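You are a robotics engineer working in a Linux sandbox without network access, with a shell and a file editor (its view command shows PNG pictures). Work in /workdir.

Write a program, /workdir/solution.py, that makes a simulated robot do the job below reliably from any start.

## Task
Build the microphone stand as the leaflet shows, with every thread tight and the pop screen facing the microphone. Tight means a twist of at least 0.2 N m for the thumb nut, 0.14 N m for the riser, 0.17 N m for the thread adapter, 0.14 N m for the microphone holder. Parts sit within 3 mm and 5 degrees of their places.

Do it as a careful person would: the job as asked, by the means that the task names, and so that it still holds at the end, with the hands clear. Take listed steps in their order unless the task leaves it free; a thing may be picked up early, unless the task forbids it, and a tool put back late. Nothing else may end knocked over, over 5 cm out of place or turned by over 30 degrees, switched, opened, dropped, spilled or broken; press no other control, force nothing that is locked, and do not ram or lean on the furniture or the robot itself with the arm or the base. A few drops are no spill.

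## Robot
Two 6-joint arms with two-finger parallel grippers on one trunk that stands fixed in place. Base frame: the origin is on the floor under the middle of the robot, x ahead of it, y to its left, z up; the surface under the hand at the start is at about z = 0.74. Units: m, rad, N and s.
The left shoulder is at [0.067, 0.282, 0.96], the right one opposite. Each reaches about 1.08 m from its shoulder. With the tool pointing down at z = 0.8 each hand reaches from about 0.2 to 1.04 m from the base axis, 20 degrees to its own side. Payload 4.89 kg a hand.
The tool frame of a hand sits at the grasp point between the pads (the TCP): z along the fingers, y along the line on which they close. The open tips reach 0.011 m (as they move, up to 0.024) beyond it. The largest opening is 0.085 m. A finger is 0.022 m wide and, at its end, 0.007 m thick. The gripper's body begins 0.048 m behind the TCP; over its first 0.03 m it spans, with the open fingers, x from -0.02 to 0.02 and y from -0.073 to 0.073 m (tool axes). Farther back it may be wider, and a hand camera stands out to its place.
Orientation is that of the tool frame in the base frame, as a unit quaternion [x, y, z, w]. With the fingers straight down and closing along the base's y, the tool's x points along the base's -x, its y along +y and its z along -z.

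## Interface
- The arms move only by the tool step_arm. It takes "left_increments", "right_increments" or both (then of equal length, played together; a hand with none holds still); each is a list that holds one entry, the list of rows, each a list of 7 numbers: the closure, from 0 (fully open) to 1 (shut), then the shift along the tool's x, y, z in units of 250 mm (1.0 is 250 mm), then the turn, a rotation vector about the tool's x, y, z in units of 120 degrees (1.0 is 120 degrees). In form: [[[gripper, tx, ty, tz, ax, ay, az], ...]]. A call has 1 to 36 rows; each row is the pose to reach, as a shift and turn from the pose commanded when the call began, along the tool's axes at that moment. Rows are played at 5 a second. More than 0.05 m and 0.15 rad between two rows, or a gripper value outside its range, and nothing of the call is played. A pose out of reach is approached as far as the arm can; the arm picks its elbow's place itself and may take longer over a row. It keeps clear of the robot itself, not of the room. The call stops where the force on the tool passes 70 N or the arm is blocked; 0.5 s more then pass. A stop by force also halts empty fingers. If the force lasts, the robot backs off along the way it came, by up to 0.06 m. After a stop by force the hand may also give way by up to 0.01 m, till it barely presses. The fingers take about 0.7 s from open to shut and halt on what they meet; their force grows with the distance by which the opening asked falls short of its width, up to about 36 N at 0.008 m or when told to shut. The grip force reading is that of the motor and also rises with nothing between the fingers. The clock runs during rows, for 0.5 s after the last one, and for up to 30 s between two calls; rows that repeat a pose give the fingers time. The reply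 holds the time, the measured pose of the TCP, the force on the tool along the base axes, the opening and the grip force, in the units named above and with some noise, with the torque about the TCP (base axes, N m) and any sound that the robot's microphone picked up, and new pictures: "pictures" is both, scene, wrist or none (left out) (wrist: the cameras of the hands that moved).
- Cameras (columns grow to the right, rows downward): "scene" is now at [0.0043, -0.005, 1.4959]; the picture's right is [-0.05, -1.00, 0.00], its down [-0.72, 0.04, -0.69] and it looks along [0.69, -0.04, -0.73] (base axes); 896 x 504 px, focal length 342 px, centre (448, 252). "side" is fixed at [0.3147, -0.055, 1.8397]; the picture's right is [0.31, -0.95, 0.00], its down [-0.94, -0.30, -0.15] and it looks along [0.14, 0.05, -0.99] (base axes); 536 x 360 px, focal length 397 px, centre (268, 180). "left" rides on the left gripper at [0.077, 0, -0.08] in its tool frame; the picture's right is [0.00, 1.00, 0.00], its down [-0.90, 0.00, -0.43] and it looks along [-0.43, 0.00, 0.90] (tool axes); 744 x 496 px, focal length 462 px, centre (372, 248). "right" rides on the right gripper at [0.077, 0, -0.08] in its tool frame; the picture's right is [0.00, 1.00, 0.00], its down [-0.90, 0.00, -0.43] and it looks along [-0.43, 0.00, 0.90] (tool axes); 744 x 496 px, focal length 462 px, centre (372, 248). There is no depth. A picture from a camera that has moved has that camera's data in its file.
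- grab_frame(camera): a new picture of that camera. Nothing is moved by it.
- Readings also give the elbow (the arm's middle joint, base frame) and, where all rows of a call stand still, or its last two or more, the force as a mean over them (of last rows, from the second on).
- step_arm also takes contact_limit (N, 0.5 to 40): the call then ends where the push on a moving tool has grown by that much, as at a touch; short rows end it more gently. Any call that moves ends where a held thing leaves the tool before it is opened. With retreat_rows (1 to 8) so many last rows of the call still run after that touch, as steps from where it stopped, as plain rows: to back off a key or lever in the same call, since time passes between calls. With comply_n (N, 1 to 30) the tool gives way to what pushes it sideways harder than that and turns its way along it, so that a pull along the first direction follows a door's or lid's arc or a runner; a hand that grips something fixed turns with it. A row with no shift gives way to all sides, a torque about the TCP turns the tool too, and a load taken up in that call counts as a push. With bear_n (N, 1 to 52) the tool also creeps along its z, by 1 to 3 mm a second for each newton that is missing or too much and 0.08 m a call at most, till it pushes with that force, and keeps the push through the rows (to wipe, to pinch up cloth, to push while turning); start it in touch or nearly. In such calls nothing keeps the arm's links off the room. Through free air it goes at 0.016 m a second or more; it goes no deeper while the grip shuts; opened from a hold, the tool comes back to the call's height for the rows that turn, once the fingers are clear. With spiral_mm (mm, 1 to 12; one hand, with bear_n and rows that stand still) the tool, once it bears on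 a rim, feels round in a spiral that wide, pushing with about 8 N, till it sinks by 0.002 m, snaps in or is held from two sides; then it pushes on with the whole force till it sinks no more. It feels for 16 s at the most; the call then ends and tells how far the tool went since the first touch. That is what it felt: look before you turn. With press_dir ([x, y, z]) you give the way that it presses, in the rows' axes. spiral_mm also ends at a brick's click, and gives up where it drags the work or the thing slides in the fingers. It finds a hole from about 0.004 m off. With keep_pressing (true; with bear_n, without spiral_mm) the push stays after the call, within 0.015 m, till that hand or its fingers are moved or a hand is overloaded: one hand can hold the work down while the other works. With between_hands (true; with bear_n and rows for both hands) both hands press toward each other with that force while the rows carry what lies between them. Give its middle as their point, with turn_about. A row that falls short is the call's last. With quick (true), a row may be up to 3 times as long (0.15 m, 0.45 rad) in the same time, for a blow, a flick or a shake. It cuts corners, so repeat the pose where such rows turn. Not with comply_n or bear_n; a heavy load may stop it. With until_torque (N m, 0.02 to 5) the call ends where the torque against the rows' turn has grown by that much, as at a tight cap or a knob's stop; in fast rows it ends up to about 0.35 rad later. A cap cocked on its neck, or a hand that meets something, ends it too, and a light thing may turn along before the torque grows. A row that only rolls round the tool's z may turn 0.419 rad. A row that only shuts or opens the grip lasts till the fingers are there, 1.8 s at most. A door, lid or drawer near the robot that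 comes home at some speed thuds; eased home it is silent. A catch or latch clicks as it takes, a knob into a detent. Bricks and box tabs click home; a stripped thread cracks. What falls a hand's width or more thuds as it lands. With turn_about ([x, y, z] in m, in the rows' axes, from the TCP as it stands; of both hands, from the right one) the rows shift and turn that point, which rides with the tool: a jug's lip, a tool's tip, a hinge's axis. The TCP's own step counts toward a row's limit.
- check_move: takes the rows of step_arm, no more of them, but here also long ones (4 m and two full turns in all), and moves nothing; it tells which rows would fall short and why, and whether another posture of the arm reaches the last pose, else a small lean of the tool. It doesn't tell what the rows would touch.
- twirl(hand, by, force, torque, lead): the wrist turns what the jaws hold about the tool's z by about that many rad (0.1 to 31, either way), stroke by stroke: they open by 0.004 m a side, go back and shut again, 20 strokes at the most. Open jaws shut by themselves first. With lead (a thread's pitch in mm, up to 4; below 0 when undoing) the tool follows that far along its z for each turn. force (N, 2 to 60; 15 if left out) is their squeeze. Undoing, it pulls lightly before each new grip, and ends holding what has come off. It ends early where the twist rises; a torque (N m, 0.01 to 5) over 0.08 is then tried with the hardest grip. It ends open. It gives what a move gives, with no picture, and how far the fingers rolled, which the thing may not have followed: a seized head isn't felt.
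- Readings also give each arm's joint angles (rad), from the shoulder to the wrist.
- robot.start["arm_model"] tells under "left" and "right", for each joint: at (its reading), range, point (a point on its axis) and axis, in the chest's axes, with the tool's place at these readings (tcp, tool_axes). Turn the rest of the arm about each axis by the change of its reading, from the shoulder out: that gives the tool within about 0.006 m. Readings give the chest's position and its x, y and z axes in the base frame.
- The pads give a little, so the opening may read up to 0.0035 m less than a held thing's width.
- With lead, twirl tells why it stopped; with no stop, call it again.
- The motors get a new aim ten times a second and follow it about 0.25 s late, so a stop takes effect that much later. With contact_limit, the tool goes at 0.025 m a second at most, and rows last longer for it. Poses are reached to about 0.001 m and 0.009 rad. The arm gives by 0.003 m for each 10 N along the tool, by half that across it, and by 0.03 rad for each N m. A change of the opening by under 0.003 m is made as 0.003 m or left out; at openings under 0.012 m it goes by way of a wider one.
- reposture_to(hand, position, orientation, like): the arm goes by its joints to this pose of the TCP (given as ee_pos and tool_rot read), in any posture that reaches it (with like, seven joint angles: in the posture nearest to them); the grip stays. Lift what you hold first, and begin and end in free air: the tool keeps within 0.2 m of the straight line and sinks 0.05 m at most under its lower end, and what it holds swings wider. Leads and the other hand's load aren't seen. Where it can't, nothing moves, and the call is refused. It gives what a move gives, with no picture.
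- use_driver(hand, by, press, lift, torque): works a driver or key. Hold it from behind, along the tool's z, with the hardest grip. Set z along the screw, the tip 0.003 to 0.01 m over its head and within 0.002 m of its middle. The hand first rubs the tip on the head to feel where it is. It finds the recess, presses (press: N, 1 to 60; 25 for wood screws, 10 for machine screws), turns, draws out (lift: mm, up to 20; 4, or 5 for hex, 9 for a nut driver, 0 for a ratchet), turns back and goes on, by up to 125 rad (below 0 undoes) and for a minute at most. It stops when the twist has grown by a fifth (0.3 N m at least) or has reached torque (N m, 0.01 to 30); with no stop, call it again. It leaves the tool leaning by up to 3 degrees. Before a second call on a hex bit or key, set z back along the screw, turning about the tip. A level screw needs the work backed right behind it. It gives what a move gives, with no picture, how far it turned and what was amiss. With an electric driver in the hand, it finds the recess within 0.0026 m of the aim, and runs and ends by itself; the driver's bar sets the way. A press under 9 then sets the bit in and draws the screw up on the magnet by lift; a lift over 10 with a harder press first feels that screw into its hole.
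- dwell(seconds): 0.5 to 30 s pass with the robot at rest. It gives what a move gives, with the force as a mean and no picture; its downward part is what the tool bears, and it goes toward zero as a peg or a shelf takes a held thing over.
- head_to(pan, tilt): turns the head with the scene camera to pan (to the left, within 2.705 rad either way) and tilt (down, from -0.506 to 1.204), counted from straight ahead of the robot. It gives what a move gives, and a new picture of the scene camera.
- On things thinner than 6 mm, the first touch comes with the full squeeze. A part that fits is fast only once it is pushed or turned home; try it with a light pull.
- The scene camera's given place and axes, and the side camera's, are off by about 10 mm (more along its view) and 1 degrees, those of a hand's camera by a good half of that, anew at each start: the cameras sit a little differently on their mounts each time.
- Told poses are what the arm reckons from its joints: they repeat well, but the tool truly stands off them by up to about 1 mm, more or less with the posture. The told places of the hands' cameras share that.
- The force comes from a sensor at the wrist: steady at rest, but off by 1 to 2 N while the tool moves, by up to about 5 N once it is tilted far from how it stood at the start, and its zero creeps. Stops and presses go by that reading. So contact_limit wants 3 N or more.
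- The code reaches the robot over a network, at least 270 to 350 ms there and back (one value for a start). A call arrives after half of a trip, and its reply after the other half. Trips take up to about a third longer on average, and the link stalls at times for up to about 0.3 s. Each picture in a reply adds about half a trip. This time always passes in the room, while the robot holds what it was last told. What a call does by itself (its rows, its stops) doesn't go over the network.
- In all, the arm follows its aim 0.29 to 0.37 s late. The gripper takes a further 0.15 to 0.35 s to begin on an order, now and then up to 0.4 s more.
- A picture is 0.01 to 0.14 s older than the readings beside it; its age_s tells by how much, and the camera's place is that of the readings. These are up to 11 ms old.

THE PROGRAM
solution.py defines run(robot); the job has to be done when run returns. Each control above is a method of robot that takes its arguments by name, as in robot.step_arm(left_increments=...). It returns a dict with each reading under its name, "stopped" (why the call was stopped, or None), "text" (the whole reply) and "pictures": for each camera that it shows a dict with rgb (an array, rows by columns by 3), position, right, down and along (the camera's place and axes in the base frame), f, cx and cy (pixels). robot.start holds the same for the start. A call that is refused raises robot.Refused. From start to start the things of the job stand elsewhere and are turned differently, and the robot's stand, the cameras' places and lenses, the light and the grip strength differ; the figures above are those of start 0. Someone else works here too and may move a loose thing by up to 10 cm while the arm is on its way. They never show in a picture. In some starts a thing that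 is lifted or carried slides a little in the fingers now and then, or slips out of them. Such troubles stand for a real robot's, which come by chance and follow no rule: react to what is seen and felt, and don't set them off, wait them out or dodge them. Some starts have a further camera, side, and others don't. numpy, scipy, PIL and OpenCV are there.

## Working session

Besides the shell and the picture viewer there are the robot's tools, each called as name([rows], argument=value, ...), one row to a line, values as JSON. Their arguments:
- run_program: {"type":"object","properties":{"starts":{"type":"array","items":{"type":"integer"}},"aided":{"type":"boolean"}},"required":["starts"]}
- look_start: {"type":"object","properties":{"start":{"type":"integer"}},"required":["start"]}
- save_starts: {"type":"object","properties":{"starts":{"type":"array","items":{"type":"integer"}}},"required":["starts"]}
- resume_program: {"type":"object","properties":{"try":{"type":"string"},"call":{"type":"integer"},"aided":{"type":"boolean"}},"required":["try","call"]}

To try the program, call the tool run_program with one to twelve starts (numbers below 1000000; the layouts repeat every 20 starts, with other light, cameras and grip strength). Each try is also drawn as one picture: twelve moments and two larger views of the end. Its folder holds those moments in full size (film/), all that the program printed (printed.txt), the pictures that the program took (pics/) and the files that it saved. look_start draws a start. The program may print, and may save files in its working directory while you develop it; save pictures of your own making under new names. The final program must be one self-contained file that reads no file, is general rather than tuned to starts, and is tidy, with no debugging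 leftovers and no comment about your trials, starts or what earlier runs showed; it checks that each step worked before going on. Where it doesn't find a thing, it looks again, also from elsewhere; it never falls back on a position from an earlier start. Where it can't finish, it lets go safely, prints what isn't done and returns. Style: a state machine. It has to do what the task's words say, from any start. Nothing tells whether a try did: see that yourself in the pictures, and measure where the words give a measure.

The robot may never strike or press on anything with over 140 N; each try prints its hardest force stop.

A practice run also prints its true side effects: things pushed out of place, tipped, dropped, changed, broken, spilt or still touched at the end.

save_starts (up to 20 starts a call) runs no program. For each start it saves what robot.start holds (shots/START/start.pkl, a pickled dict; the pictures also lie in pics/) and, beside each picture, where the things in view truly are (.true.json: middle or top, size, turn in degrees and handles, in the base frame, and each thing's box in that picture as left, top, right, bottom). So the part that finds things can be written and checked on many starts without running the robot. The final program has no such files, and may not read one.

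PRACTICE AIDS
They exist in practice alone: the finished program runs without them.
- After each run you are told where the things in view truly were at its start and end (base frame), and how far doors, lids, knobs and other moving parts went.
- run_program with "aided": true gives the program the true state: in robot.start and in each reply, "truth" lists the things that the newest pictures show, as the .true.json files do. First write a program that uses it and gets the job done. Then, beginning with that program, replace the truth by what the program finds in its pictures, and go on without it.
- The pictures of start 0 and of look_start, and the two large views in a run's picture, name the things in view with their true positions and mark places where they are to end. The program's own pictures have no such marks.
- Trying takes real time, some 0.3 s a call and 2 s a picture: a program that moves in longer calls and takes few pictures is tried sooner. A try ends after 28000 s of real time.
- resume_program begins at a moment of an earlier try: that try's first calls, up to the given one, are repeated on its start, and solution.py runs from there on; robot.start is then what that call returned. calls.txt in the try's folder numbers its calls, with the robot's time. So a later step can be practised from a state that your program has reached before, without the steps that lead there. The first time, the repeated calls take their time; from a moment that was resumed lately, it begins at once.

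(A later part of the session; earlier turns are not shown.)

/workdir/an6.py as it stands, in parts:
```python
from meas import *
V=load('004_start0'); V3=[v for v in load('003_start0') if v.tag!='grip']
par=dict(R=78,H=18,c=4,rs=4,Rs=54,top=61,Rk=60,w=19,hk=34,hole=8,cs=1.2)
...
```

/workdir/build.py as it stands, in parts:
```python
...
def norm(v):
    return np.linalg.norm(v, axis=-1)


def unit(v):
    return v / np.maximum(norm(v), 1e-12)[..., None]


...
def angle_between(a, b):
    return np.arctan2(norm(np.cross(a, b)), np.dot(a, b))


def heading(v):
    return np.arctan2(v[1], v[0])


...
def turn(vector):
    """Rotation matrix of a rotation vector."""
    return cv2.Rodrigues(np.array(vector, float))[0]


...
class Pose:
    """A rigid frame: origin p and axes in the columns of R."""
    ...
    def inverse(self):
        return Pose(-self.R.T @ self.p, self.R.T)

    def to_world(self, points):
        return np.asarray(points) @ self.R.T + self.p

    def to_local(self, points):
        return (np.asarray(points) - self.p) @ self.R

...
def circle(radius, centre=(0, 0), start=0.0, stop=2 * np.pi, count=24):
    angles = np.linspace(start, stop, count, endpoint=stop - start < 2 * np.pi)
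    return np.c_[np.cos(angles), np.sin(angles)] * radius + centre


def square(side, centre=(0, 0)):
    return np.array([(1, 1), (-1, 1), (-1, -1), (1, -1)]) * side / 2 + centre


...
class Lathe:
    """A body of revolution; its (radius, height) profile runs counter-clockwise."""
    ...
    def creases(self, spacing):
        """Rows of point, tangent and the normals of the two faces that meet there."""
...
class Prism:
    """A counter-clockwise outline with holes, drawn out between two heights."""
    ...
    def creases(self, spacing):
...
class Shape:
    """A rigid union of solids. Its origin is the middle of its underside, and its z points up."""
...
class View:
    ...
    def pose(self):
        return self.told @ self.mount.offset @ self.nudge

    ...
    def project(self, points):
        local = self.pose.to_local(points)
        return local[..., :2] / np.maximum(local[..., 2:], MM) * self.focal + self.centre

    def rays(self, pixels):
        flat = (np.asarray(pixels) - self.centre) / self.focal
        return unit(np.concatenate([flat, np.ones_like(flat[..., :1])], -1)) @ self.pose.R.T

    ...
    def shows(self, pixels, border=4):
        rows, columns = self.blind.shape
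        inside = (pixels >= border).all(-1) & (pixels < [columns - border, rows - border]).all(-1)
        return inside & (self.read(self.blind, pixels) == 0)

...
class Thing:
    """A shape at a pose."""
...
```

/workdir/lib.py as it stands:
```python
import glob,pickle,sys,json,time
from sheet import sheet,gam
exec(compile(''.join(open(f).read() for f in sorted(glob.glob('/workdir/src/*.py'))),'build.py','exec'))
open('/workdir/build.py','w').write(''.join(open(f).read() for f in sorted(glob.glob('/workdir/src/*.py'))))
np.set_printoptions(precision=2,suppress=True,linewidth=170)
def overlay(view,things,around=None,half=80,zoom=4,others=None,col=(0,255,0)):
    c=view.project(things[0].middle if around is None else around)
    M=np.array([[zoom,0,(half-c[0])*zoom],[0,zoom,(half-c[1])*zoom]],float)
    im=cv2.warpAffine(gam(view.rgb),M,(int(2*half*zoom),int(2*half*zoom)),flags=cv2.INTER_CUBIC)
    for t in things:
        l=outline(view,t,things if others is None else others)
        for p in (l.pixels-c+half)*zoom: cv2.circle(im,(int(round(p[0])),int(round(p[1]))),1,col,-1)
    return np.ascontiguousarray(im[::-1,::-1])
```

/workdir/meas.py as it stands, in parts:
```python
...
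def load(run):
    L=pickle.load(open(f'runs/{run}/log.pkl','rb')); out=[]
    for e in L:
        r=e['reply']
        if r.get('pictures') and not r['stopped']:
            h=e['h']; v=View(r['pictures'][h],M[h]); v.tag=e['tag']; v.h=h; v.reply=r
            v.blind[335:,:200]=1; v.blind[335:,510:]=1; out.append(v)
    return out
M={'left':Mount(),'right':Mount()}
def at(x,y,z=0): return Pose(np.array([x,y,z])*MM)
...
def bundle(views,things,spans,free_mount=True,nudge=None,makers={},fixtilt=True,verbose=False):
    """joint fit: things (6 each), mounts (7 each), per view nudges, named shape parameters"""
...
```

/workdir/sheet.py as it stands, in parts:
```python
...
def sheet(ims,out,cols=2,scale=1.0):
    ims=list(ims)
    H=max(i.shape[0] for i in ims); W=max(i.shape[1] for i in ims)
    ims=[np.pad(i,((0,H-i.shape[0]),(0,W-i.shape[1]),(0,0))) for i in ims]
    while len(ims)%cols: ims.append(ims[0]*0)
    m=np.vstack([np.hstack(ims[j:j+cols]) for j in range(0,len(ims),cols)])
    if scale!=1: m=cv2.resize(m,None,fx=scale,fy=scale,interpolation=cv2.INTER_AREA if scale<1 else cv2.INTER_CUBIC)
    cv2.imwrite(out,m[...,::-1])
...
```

View /workdir/v/a.png

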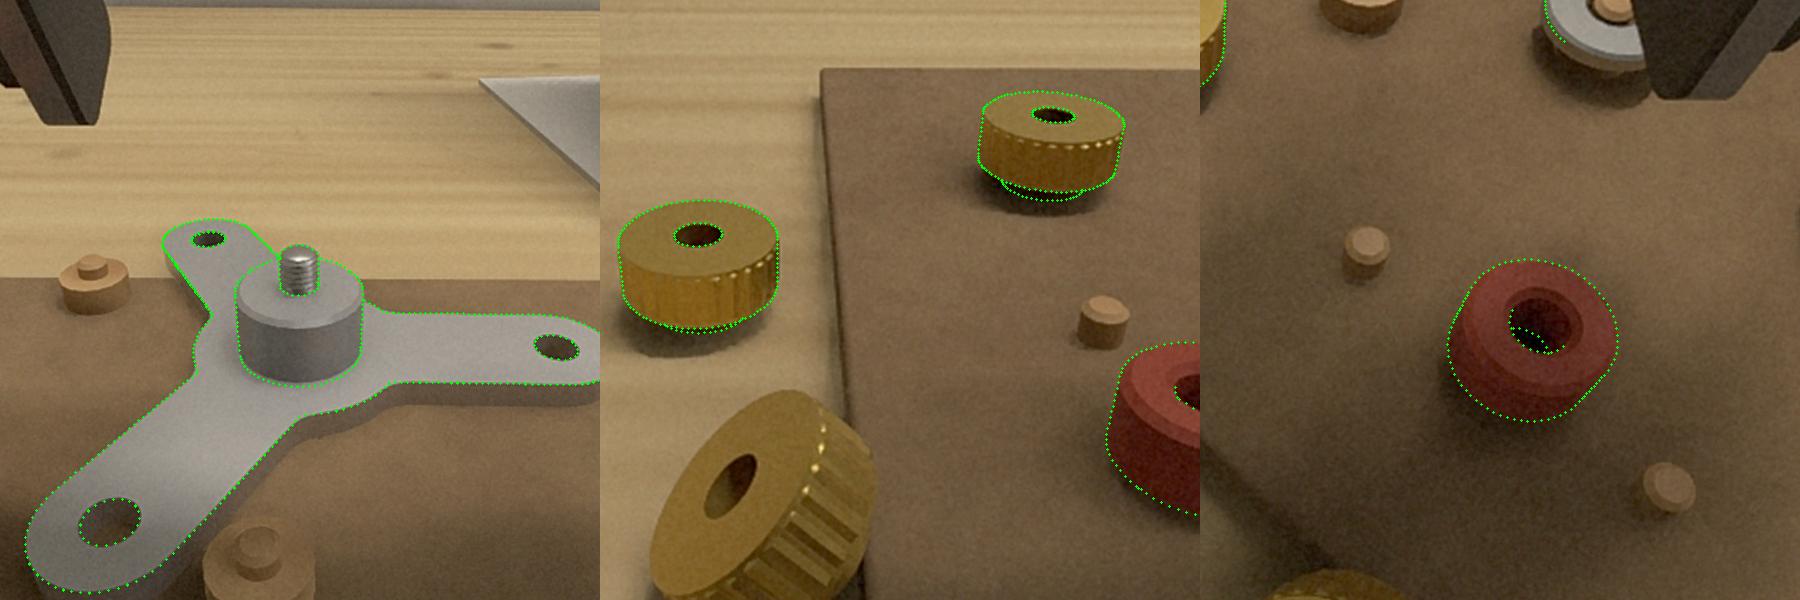

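```bash
cd /workdir && cat >> meas.py <<'E'
def loadm(f='m0.pkl'):
    for h,(p,R,z) in pickle.load(open(f,'rb')).items(): M[h].offset=Pose(p,R); M[h].zoom=z
def cut(v,p,w=30,z0=-8,z1=65,s=7):
    d=v.pose.p-p; e=unit(np.cross(UP,d))
    a,z=np.meshgrid(np.arange(-w,w,1/s),np.arange(z1,z0,-1/s))
    u=v.project(p+(a[...,None]*e+z[...,None]*UP)*MM).astype('f')
    im=cv2.remap(gam(v.rgb,.55),u,None,cv2.INTER_CUBIC)
    for k in range(0,z1,10): y=int((z1-k)*s); im[y-1:y,::4]=(0,255,0); cv2.putText(im,str(k),(0,y-2),0,.4,(0,255,0))
    for k in range(-w//10*10+10,w,10): im[::4,int((k+w)*s)]=(0,255,0)
    return im
def tri(obs):
    A=np.zeros((3,3));b=np.zeros(3)
    for v,px in obs:
        r=v.rays(np.array(px,float)); P=np.eye(3)-np.outer(r,r); A+=P; b+=P@v.pose.p
    return np.linalg.solve(A,b)
E
cat > an7.py <<'E'
from meas import *
loadm(); V=load('004_start0'); R=[v for v in V if v.tag=='partsR']; A=[v for v in V if v.tag=='adapter']; Mi=[v for v in V if v.tag=='mic']; Q=[v for v in V if v.tag=='pop']
def px(x,y,x0,y0): return (743-((x-x0)/1.6+122),495-((y-y0)/1.6+120))
riser=tri([(R[1],px(905,672,0,480)),(R[2],px(410,1228,0,960))]); holder=tri([(R[1],px(1047-800,625,0,480)),(R[2],px(219,1180,0,960))])
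holder=tri([(R[1],px(1047,625,800,480)),(R[2],px(219,1180,0,960))]); riser=tri([(R[1],px(905,672,800,480)),(R[2],px(410,1228,0,960))])
print(riser*1e3,holder*1e3)
b=(R[0].rgb.astype(float)); 
def brass(v):
    c=v.rgb.astype(float)+2; m=((c[...,2]/c[...,0]<0.3)&(c[...,1]/c[...,0]>0.55)&(c[...,0]>70)).astype('u1'); m=cv2.morphologyEx(m,cv2.MORPH_OPEN,np.ones((3,3)))
    n,l,s,ce=cv2.connectedComponentsWithStats(m); g=v.project(np.array([0.61,-0.38,0.76])); i=min([i for i in range(1,n) if s[i,4]>150],key=lambda i:norm(ce[i]-g)); return ce[i]
ad=tri([(v,brass(v)) for v in (R[0],R[2],A[1])]); print(ad*1e3)
z=lambda p,h=.7495: np.array([p[0],p[1],h])
sheet([cut(R[1],z(riser),25),cut(R[2],z(holder),25),cut(A[1],z(ad),25),cut(R[2],z(ad),25),cut(R[1],z([.721,-.333]),30)],'v/a.png',5,0.85)
sheet([cut(Mi[0],z([.502,-.379]),25,-8,110,5),cut(Q[0],z([.698,-.25]),40,-8,240,2.4),cut(R[1],z([.698,-.25]),20,-8,50,10),cut(R[2],z([.698,-.25]),20,-8,50,10)],'v/b.png',4)
E
python3 an7.py
```

```text
[ 518.68 -209.15  801.06] [ 576.52 -220.05  785.72]
[ 606.45 -389.66  760.06]
```

View /workdir/v/a.png

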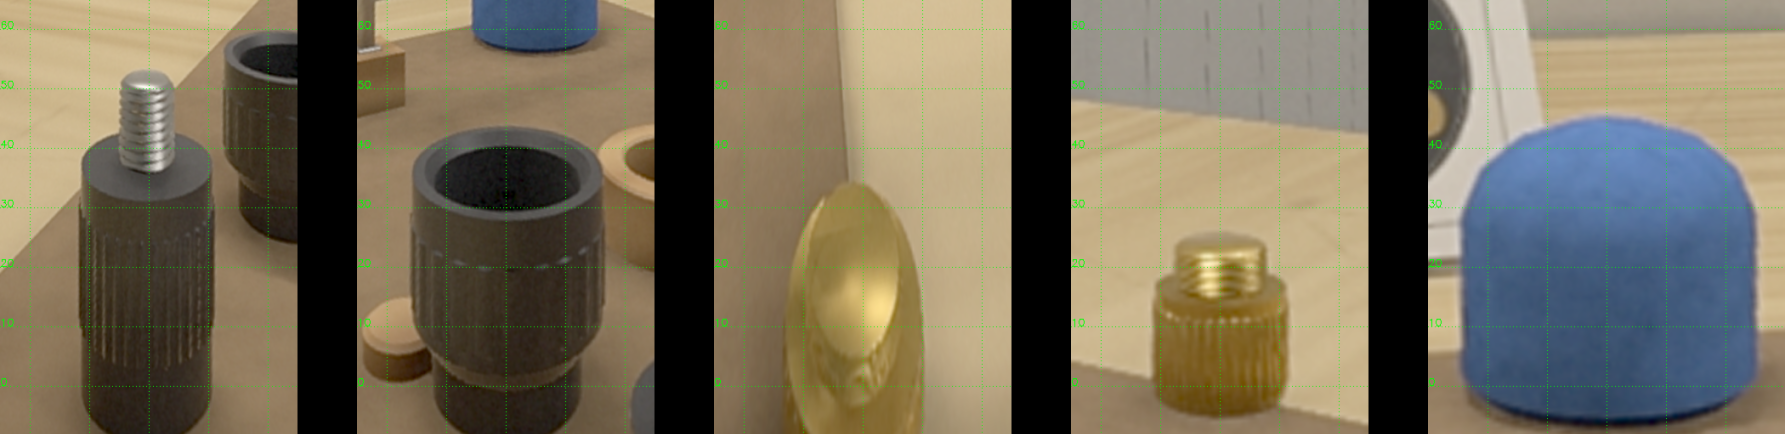

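View /workdir/v/b.png

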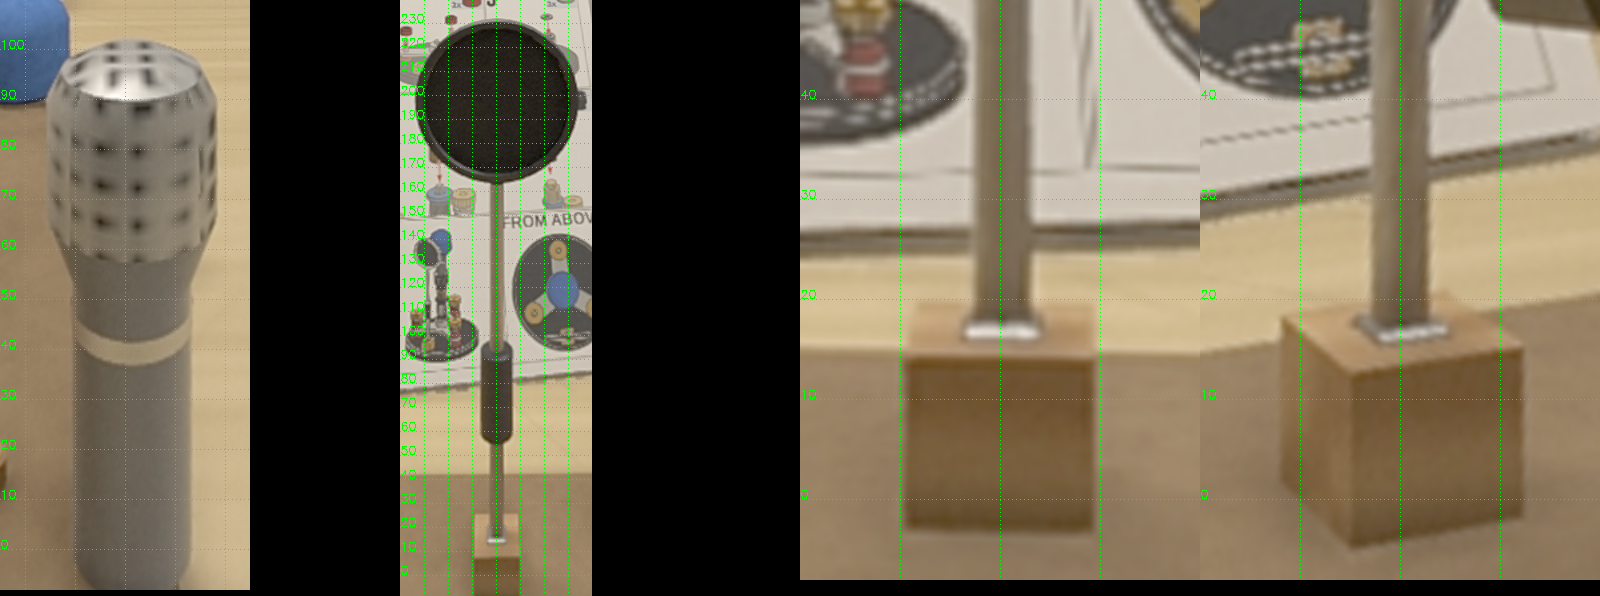

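```bash
cd /workdir && cat > an8.py <<'E'
from meas import *
loadm(); V=load('004_start0'); W=[v for v in V if v.tag in('partsR','mic','pop','baseR')]+[v for v in V if v.tag=='adapter'][1:]
L=lambda p,s=1.2: Shape(Lathe(p),spacing=s*MM)
ACROSS=turn(EX*np.pi/2)
def pop(R,t,zc,rr,rs,s0,s1,ri=30.5): return Shape(Lathe([(0,17),(rr,17),(rr,s0),(rs-1,s0),(rs,s0+1),(rs,s1-1),(rs-1,s1),(rr,s1),(rr,zc-R+1),(0,zc-R+1)]),Lathe([(0,-1),(ri,-1),(ri,-t),(R-1,-t),(R,1-t),(R,t-1),(R-1,t),(ri,t),(ri,1),(0,1)],Pose(UP*zc*MM,ACROSS)),spacing=2*MM)
mk={'riser':(lambda R,K,h,r,H:L([(0,0),(R,0),(R,7),(K,8),(K,30),(R,31),(R,h),(r,h),(r,H-1.4),(r-1.4,H),(0,H)]),dict(R=11,K=11.4,h=38,r=4.7,H=52),['R','K','h','r','H']),
 'holder':(lambda rn,h1,h2,R,H,ri,fl:L([(0,0),(rn,0),(rn,h1),(R,h2),(R,H),(ri+1.2,H),(ri,H-1.2),(ri,fl),(0,fl)]),dict(rn=12.5,h1=9,h2=13,R=16,H=37,ri=12.5,fl=13),['rn','h1','h2','R','H','ri','fl']),
 'adapter':(lambda R,h,r,H:L([(0,0),(R-.7,0),(R,.7),(R,h-1),(R-1,h),(r,h),(r,H-1.3),(r-1.3,H),(0,H)]),dict(R=11.4,h=16.5,r=7.8,H=24.5),['R','h','r','H']),
 'wind':(lambda R,h1,r2,r3,H:L([(0,0),(R-1,0),(R,1),(R,h1),(r2,36),(r3,41.5),(7,H-.3),(0,H)],2),dict(R=25,h1=28,r2=21.5,r3=15,H=44),['R','h1','r2','r3','H']),
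 'mic':(lambda r,h1,h2,R,h3,r4,h4,rb:L([(0,0),(rb,0),(r,2),(r,h1),(R,h2),(R,h3),(r4,h4),(0,99)],2),dict(r=11.7,h1=52,h2=68,R=17,h3=88,r4=14,h4=96,rb=10.5),['r','h1','h2','R','h3','r4','h4','rb']),
 'collar':(lambda R,h,r,c:L([(r,0),(R-c,0),(R,c),(R,h-c),(R-c,h),(r+1,h),(r,h-1)]),dict(R=15,h=5,r=5.2,c=.8),['R','h','r','c']),
 'pop':(pop,dict(R=34,t=3.5,zc=198,rr=3,rs=7,s0=57,s1=97),['R','t','zc','rr','rs','s0','s1']),
 'ring':(lambda R,h,r:L([(r,0),(R,0),(R,h-1),(R-1,h),(r,h)]),dict(R=18,h=14,r=12.5),['R','h','r'])}
for k in mk: SHAPES[k]=mk[k][0](**mk[k][1])
z=.7494
T=[Thing(k,Pose(p)) for k,p in dict(riser=[.5187,-.2092,z],holder=[.5765,-.220,z],adapter=[.6065,-.3897,z],wind=[.721,-.333,z],mic=[.502,-.379,z],collar=[.518,-.279,.7564],pop=[.698,-.25,z],ring=[.593,-.279,z]).items()]
T[6].pose.R=turn(UP*-90*DEG)
bundle(W,T,[10,8,6,4,4],free_mount=False)
bundle(W,T,[4,4,4,3,3,2,2,2,2],free_mount=False,makers=mk,nudge=[.3e-3]*3+[.4e-3]*3)
for t in T: print(t.kind,t.pose.p*1e3,end='; ')
# orthophotos of the trays
def ortho(vs,x0,x1,y0,y1,z,s=3):
    X,Y=np.meshgrid(np.arange(x1,x0,-MM/s),np.arange(y1,y0,-MM/s),indexing='ij'); G=np.stack([X,Y,X*0+z],-1); st=[]
    for v in vs:
        u=v.project(G); im=cv2.remap(gam(v.rgb),u.astype('f'),None,cv2.INTER_CUBIC).astype('f'); im[~v.shows(u)]=np.nan; st.append(im)
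    im=np.nan_to_num(np.nanmedian(st,0)).astype('u1')
    for x in np.arange(np.ceil(x0*50)/50,x1,.02): r=int((x1-x)*1e3*s); im[r:r+1,::5]=(0,255,0); cv2.putText(im,str(round(x*1e3)),(0,r),0,.35,(0,80,0))
    for y in np.arange(np.ceil(y0*50)/50,y1,.02): r=int((y1-y)*1e3*s); im[::5,r:r+1]=(0,255,0); cv2.putText(im,str(round(y*1e3)),(r,10),0,.35,(0,80,0))
    return im
import warnings; warnings.simplefilter('ignore')
V3=[v for v in load('003_start0') if v.tag!='grip']
sheet([ortho(V3,.465,.765,.095,.385,.754),ortho([v for v in W if v.tag in('partsR','baseR','adapter') or v is W[-4]],.465,.765,-.405,-.155,.754)],'v/a.png')
E
python3 an8.py
```

```text
rms 0.789 median 0.599
rms 0.34 median 0.245
riser {'R': 10.93, 'K': 11.27, 'h': 37.25, 'r': 4.6, 'H': 51.56}
holder {'rn': 12.23, 'h1': 8.03, 'h2': 13.86, 'R': 16.0, 'H': 36.47, 'ri': 12.42, 'fl': 13.47}
adapter {'R': 11.16, 'h': 18.31, 'r': 7.75, 'H': 25.18}
wind {'R': 24.72, 'h1': 28.28, 'r2': 20.71, 'r3': 12.63, 'H': 43.08}
mic {'r': 11.84, 'h1': 53.61, 'h2': 67.19, 'R': 16.96, 'h3': 89.47, 'r4': 13.64, 'h4': 95.78, 'rb': 11.62}
collar {'R': 14.65, 'h': 5.82, 'r': 5.22, 'c': 0.8}
pop {'R': 33.78, 't': 3.01, 'zc': 196.93, 'rr': 2.83, 'rs': 6.66, 's0': 58.37, 's1': 93.75}
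ring {'R': 18.79, 'h': 15.55, 'r': 12.79}
riser [ 518.32 -208.95  749.95]; holder [ 576.27 -220.37  749.7 ]; adapter [ 605.1  -387.81  749.45]; wind [ 721.76 -333.69  750.51]; mic [ 501.94 -379.94  749.99]; collar [ 517.8  -278.99  755.77]; pop [ 698.06 -250.36  750.75]; ring [ 592.88 -279.59  749.73]; 
```

View /workdir/v/a.png

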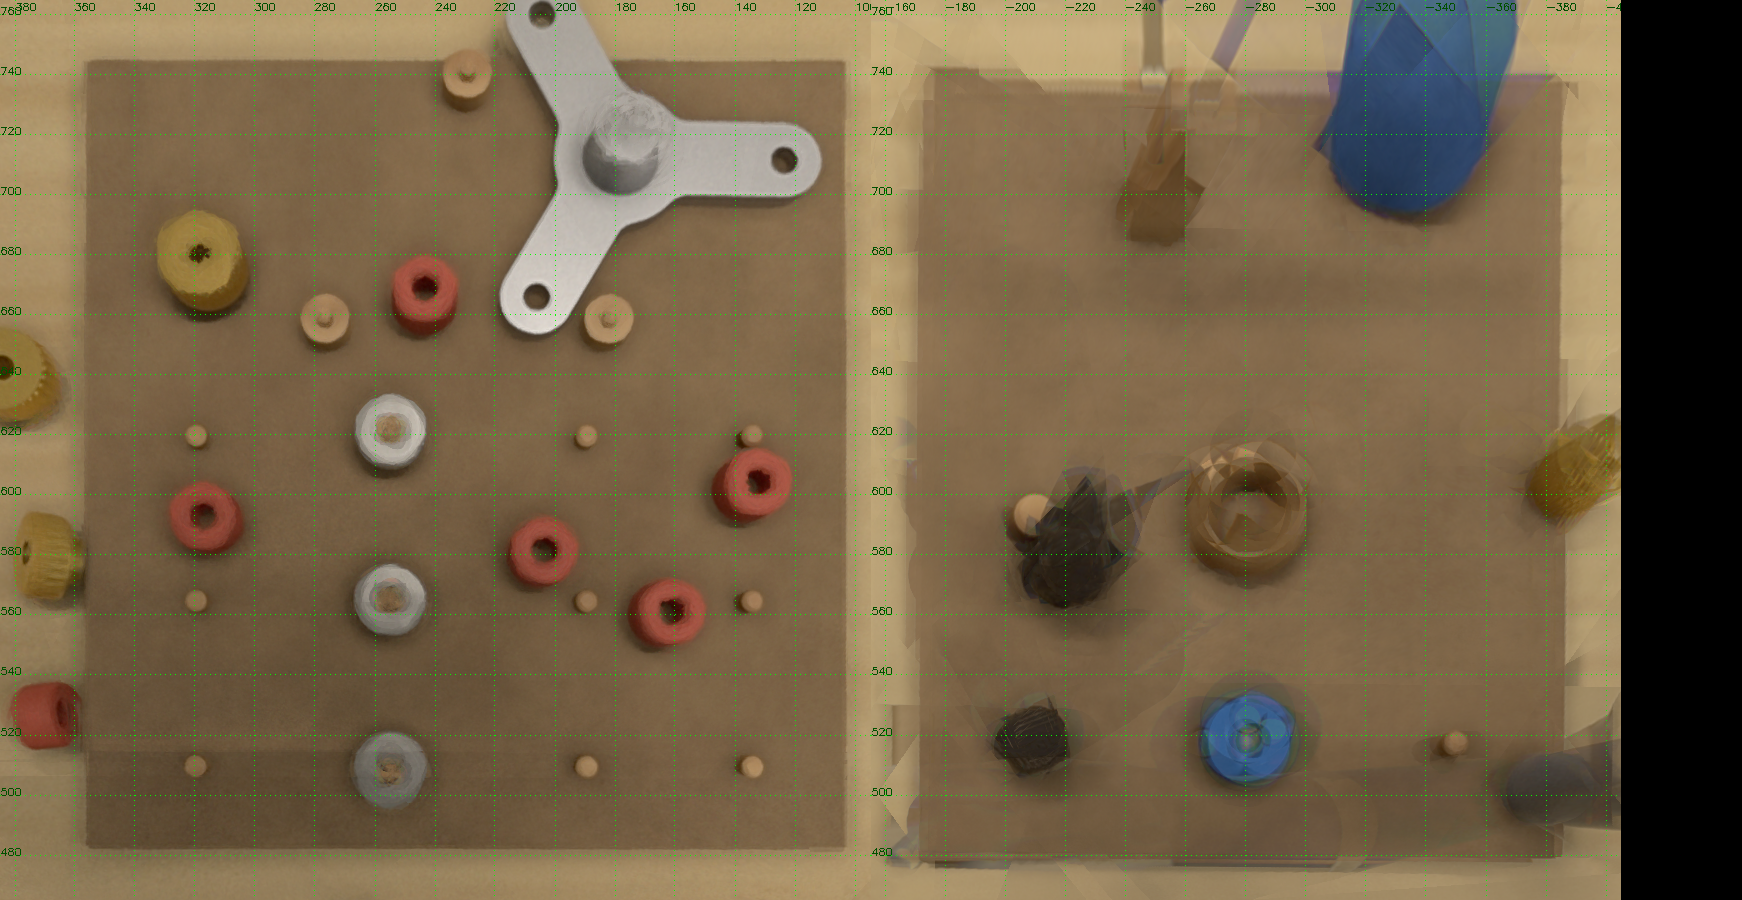

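```bash
cd /workdir && cat > an9.py <<'E'
from meas import *
loadm(); V=load('004_start0'); V3=load('003_start0')
def peg(x,y,r,h): return Lathe([(0,0),(r,0),(r,h-.6),(r-.6,h),(0,h)],at(x,y))
def post(x,y,R,h,r,H): return Lathe([(0,0),(R,0),(R,h),(r,h),(r,H-.6),(r-.6,H),(0,H)],at(x,y))
def box(x0,x1,y0,y1): return [(x1,y1),(x0,y1),(x0,y0),(x1,y0)]
def lt(x0,x1,y0,y1,r,h,R,hp,rp,Hp,px,py,t=9): return Shape(Prism(box(x0,x1,y0,y1),-t,0),*[peg(x,y,r,h) for x in(0,55,110) for y in(-120,-65,65)],*[post(px+54*np.cos(a),py+54*np.sin(a),R,hp,rp,Hp) for a in np.arange(3)*120*DEG],spacing=2*MM)
def rt(x0,x1,y0,y1,r,h,r2,h2,ry,bx,by,bw,bh): return Shape(Prism(box(x0,x1,y0,y1),-9,0),peg(0,-70,r,h),peg(75,70,r2,h2),Lathe([(12.8,0),(18.8,0),(18.8,15),(17.8,16),(12.8,16)],at(75,ry)),Prism(square(bw,(bx,by)),0,bh),spacing=2*MM)
def board(W,H,lean,t): return Shape(Prism(box(0,H,-W/2,W/2),-t,0,frame=Pose(R=turn(-EY*(90-lean)*DEG))),spacing=6*MM)
mk={'lt':(lt,dict(x0=-28,x1=238,y0=-153,y1=103,r=3.5,h=6,R=8,hp=7,rp=3.2,Hp=11,px=175,py=-25),'x0 x1 y0 y1 r h R hp rp Hp px py'.split()),
    'rt':(rt,dict(x0=-40,x1=220,y0=-108,y1=108,r=4,h=6,r2=7,h2=6,ry=0,bx=180,by=29,bw=18,bh=17),'x0 x1 y0 y1 r h r2 h2 ry bx by bw bh'.split())}
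for k in mk: SHAPES[k]=mk[k][0](**mk[k][1])
T=[Thing('lt',Pose([.5098,.2547,.7494])),Thing('rt',Pose([.5178,-.279,.7494]))]
W=[v for v in V3 if v.tag!='grip']+[v for v in V if v.tag in('partsR','mic','baseR','partsL','pop')]
bundle(W,T,[10,8,6,4,4,3,3,3,2,2],free_mount=False,makers=mk)
for t in T: print(t.kind,t.pose.p*1e3,heading(t.pose.R[:,0])/DEG)
mk={'board':(board,dict(W=425,H=300,lean=22,t=4),['W','H','lean'])}; SHAPES['board']=board(**mk['board'][1])
b=Thing('board',Pose([.823,-.125,.742],turn(UP*5.5*DEG))); W=[v for v in V if v.tag in('pop','baseL','baseR','mic')]
bundle(W,[b],[40,40,30,30,20,20,12,8,6,4,3],free_mount=False,makers=mk); print(b.pose.p*1e3,heading(b.pose.R[:,0])/DEG)
# pads
G=[v for v in V3 if v.tag=='grip']+[v for v in V if v.tag in('baseR','baseL')]
adv=lambda g: np.sqrt(57.5**2-(37-(85.4-g)/2)**2)-44
TOOLCAM=Pose([0.077,0,-0.08],np.array([[0,1,0],[-.9026,0,-.4305],[-.4305,0,.9026]]).T)
print(np.mean([Rotation.from_quat(v.reply[v.h+'_tool_rot']).as_matrix().T@v.told.R for v in V+V3],0).round(4).tolist(),np.mean([Rotation.from_quat(v.reply[v.h+'_tool_rot']).as_matrix().T@(v.told.p-v.reply[v.h+'_ee_pos']) for v in V+V3],0)*1e3)
ims=[]
for v in G[:3]+G[4:5]+G[-7:-6]:
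    g=v.reply[v.h+'_finger_gap']*1e3; v.blind[:]=0
    def pads(w,t,tip,d): return Shape(*[Prism(box(-w,w,*sorted((s*(g/2+d),s*(g/2+t)))),tip+adv(g)-14,tip+adv(g)) for s in(-1,1)],spacing=.7*MM)
    mk={'pads':(pads,dict(w=11,t=7,tip=11,d=0),['t','tip','d'])}; SHAPES['pads']=pads(**mk['pads'][1])
    t=Thing('pads',v.told@TOOLCAM.inverse()); im=overlay(v,[t],around=t.pose.to_world([0,-g/2e3,.015]),half=70,zoom=2.5); ims.append(im)
sheet(ims+[overlay(W[-5],[b],around=[.85,-.2,.9],half=250,zoom=.7)],'v/a.png',6)
E
python3 an9.py
```

```text
rms 0.461 median 0.399
lt {'x0': -29.77, 'x1': 239.22, 'y0': -154.28, 'y1': 104.57, 'r': 3.12, 'h': 6.03, 'R': 7.91, 'hp': 6.98, 'rp': 3.45, 'Hp': 10.82, 'px': 175.07, 'py': -24.99}
rt {'x0': -39.94, 'x1': 229.72, 'y0': -109.83, 'y1': 109.49, 'r': 3.65, 'h': 7.29, 'r2': 6.62, 'h2': 6.15, 'ry': -0.27, 'bx': 180.11, 'by': 29.87, 'bw': 18.34, 'bh': 17.43}
lt [509.88 254.6  749.47] 0.007097210078653646
rt [ 518.08 -278.78  749.  ] -0.43958095631633903
rms 0.463 median 0.351
board {'W': 411.65, 'H': 280.82, 'lean': 30.34}
[ 803.84 -136.09  746.18] 6.923950265348428
[[0.0004, -0.9029, -0.4299], [1.0, 0.0005, 0.0], [0.0002, -0.4299, 0.9029]] [ 76.8   -0.05 -80.41]
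```

View /workdir/v/a.png

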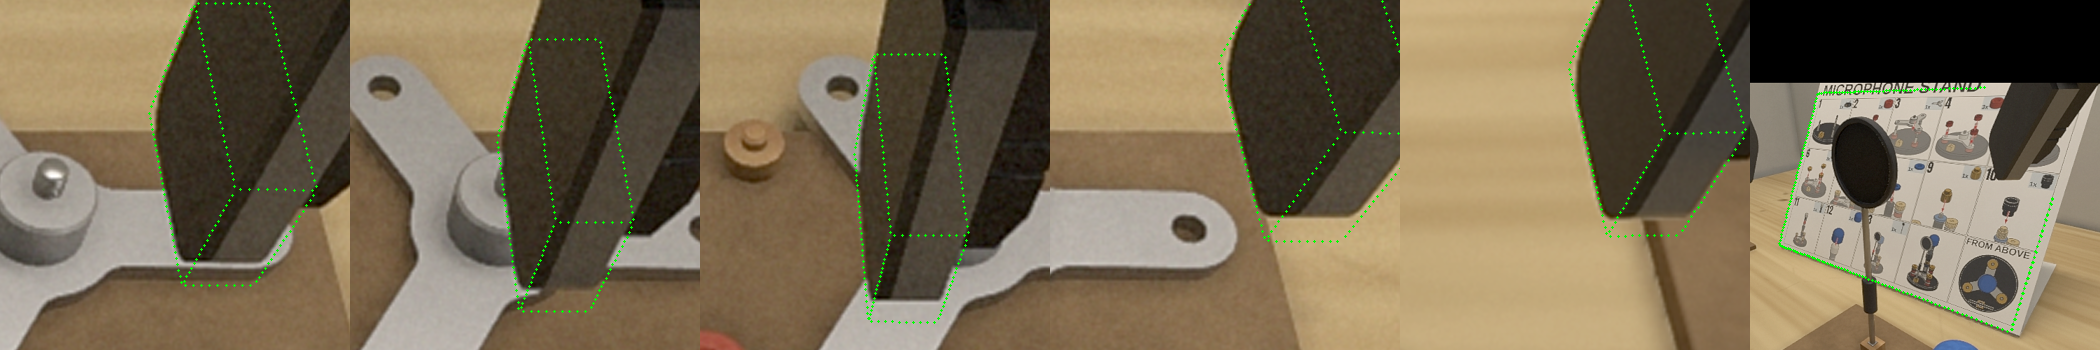

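```bash
cd /workdir && cat > an10.py <<'E'
from meas import *
loadm(); V=load('004_start0'); V3=load('003_start0'); Q=[v for v in V if v.tag=='pop']
px=lambda x,y,x0:(743-((x-x0)/1.2+222),495-y/1.2)
BR=tri([(Q[2],px(1051,500,720)),(Q[0],px(668,345,360))]); BL=tri([(Q[3],px(1090,392,1080)),(Q[4],px(1707,378,1440))])
e=unit(BL-BR)
def onplane(v,p,o): r=v.rays(np.array(p)); return v.pose.p+r*((o-v.pose.p)@e)/(r@e)
TL=onplane(Q[3],px(1172,88,1080),BL); TR=onplane(Q[2],px(1013,85,720),BR)
print(BL*1e3,BR*1e3,norm(BL-BR),(TL-BL)*1e3,(TR-BR)*1e3,norm(TR-BR),angle_between(TR-BR,UP)/DEG)
adv=lambda g: np.sqrt(57.5**2-(37-(85.4-g)/2)**2)-44
TOOLCAM=Pose([0.077,0,-0.08],Rotation.from_matrix([[0,-.9029,-.4299],[1,0,0],[0,-.4299,.9029]]).as_matrix())
G=[v for v in V3 if v.tag=='grip']+[v for v in V if v.tag in('baseR','baseL')]
ims=[]
for v in G[:3]+G[4:7]+G[-7:-5]:
    g=v.reply[v.h+'_finger_gap']*1e3; v.blind[:]=0
    def pads(w,t,tip,d,r):
        z=tip+adv(g); o=np.concatenate([[(w,z-13)],circle(r,(w-r,z-r),0,np.pi/2,5),circle(r,(r-w,z-r),np.pi/2,np.pi,5),[(-w,z-13)]])
        S=Shape(*[Prism(o,*sorted((s*(g/2+d),s*(g/2+t))),frame=Pose(R=turn(EX*np.pi/2))) for s in(-1,1)],spacing=.7*MM)
        S.creases=S.creases[S.creases[:,0,2]>(z-11)*MM]; return S
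    mk={'pads':(pads,dict(w=11,t=7.3,tip=11,d=0,r=3.5),['t','tip','d','r'])}; SHAPES['pads']=pads(**mk['pads'][1])
    t=Thing('pads',v.told@TOOLCAM.inverse()); p0=t.pose
    for k in range(8):
        bundle([v],[t],[6 if k<3 else 3],free_mount=False,makers=mk) if k==7 else None
        if k<7:
            import io,contextlib
            with contextlib.redirect_stdout(io.StringIO()): bundle([v],[t],[6 if k<3 else 3],free_mount=False,makers=mk)
    print('   ',v.h,g,p0.to_local(t.pose.p)*1e3)
    ims.append(overlay(v,[t],around=t.pose.to_world([0,-g/2e3,.015]),half=70,zoom=2.5))
sheet(ims[::2],'v/a.png',4)
E
python3 an10.py | grep -v rms
```

```text
[782.29  68.8  741.7 ] [ 826.57 -347.7   748.5 ] 0.4189008386026103 [148.42  20.09 263.92] [138.05  18.89 258.06] 0.2932696213075811 28.366585435155386
pads {'t': 6.98, 'tip': 11.0, 'd': 0.37, 'r': 4.87}
    left 64.4 [-0.89 -0.17  0.97]
pads {'t': 6.95, 'tip': 11.0, 'd': 0.31, 'r': 4.85}
    left 42.4 [-1.07 -0.18  1.23]
pads {'t': 6.39, 'tip': 11.0, 'd': 0.04, 'r': 5.37}
    left 21.2 [ 0.8   0.07 -1.16]
pads {'t': 6.87, 'tip': 11.0, 'd': 0.33, 'r': 4.83}
    left 85.2 [-0.62 -0.13  0.62]
pads {'t': 6.88, 'tip': 11.0, 'd': 0.35, 'r': 4.86}
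    left 85.2 [-0.47 -0.08  0.37]
pads {'t': 6.51, 'tip': 11.0, 'd': 0.07, 'r': 4.76}
    left 85.2 [-0.01  0.02 -0.18]
pads {'t': 7.02, 'tip': 11.0, 'd': 0.45, 'r': 4.84}
    right 85.2 [-0.48 -0.06  1.13]
pads {'t': 6.74, 'tip': 11.0, 'd': 0.26, 'r': 4.89}
    right 85.2 [-0.12 -0.15  0.76]
```

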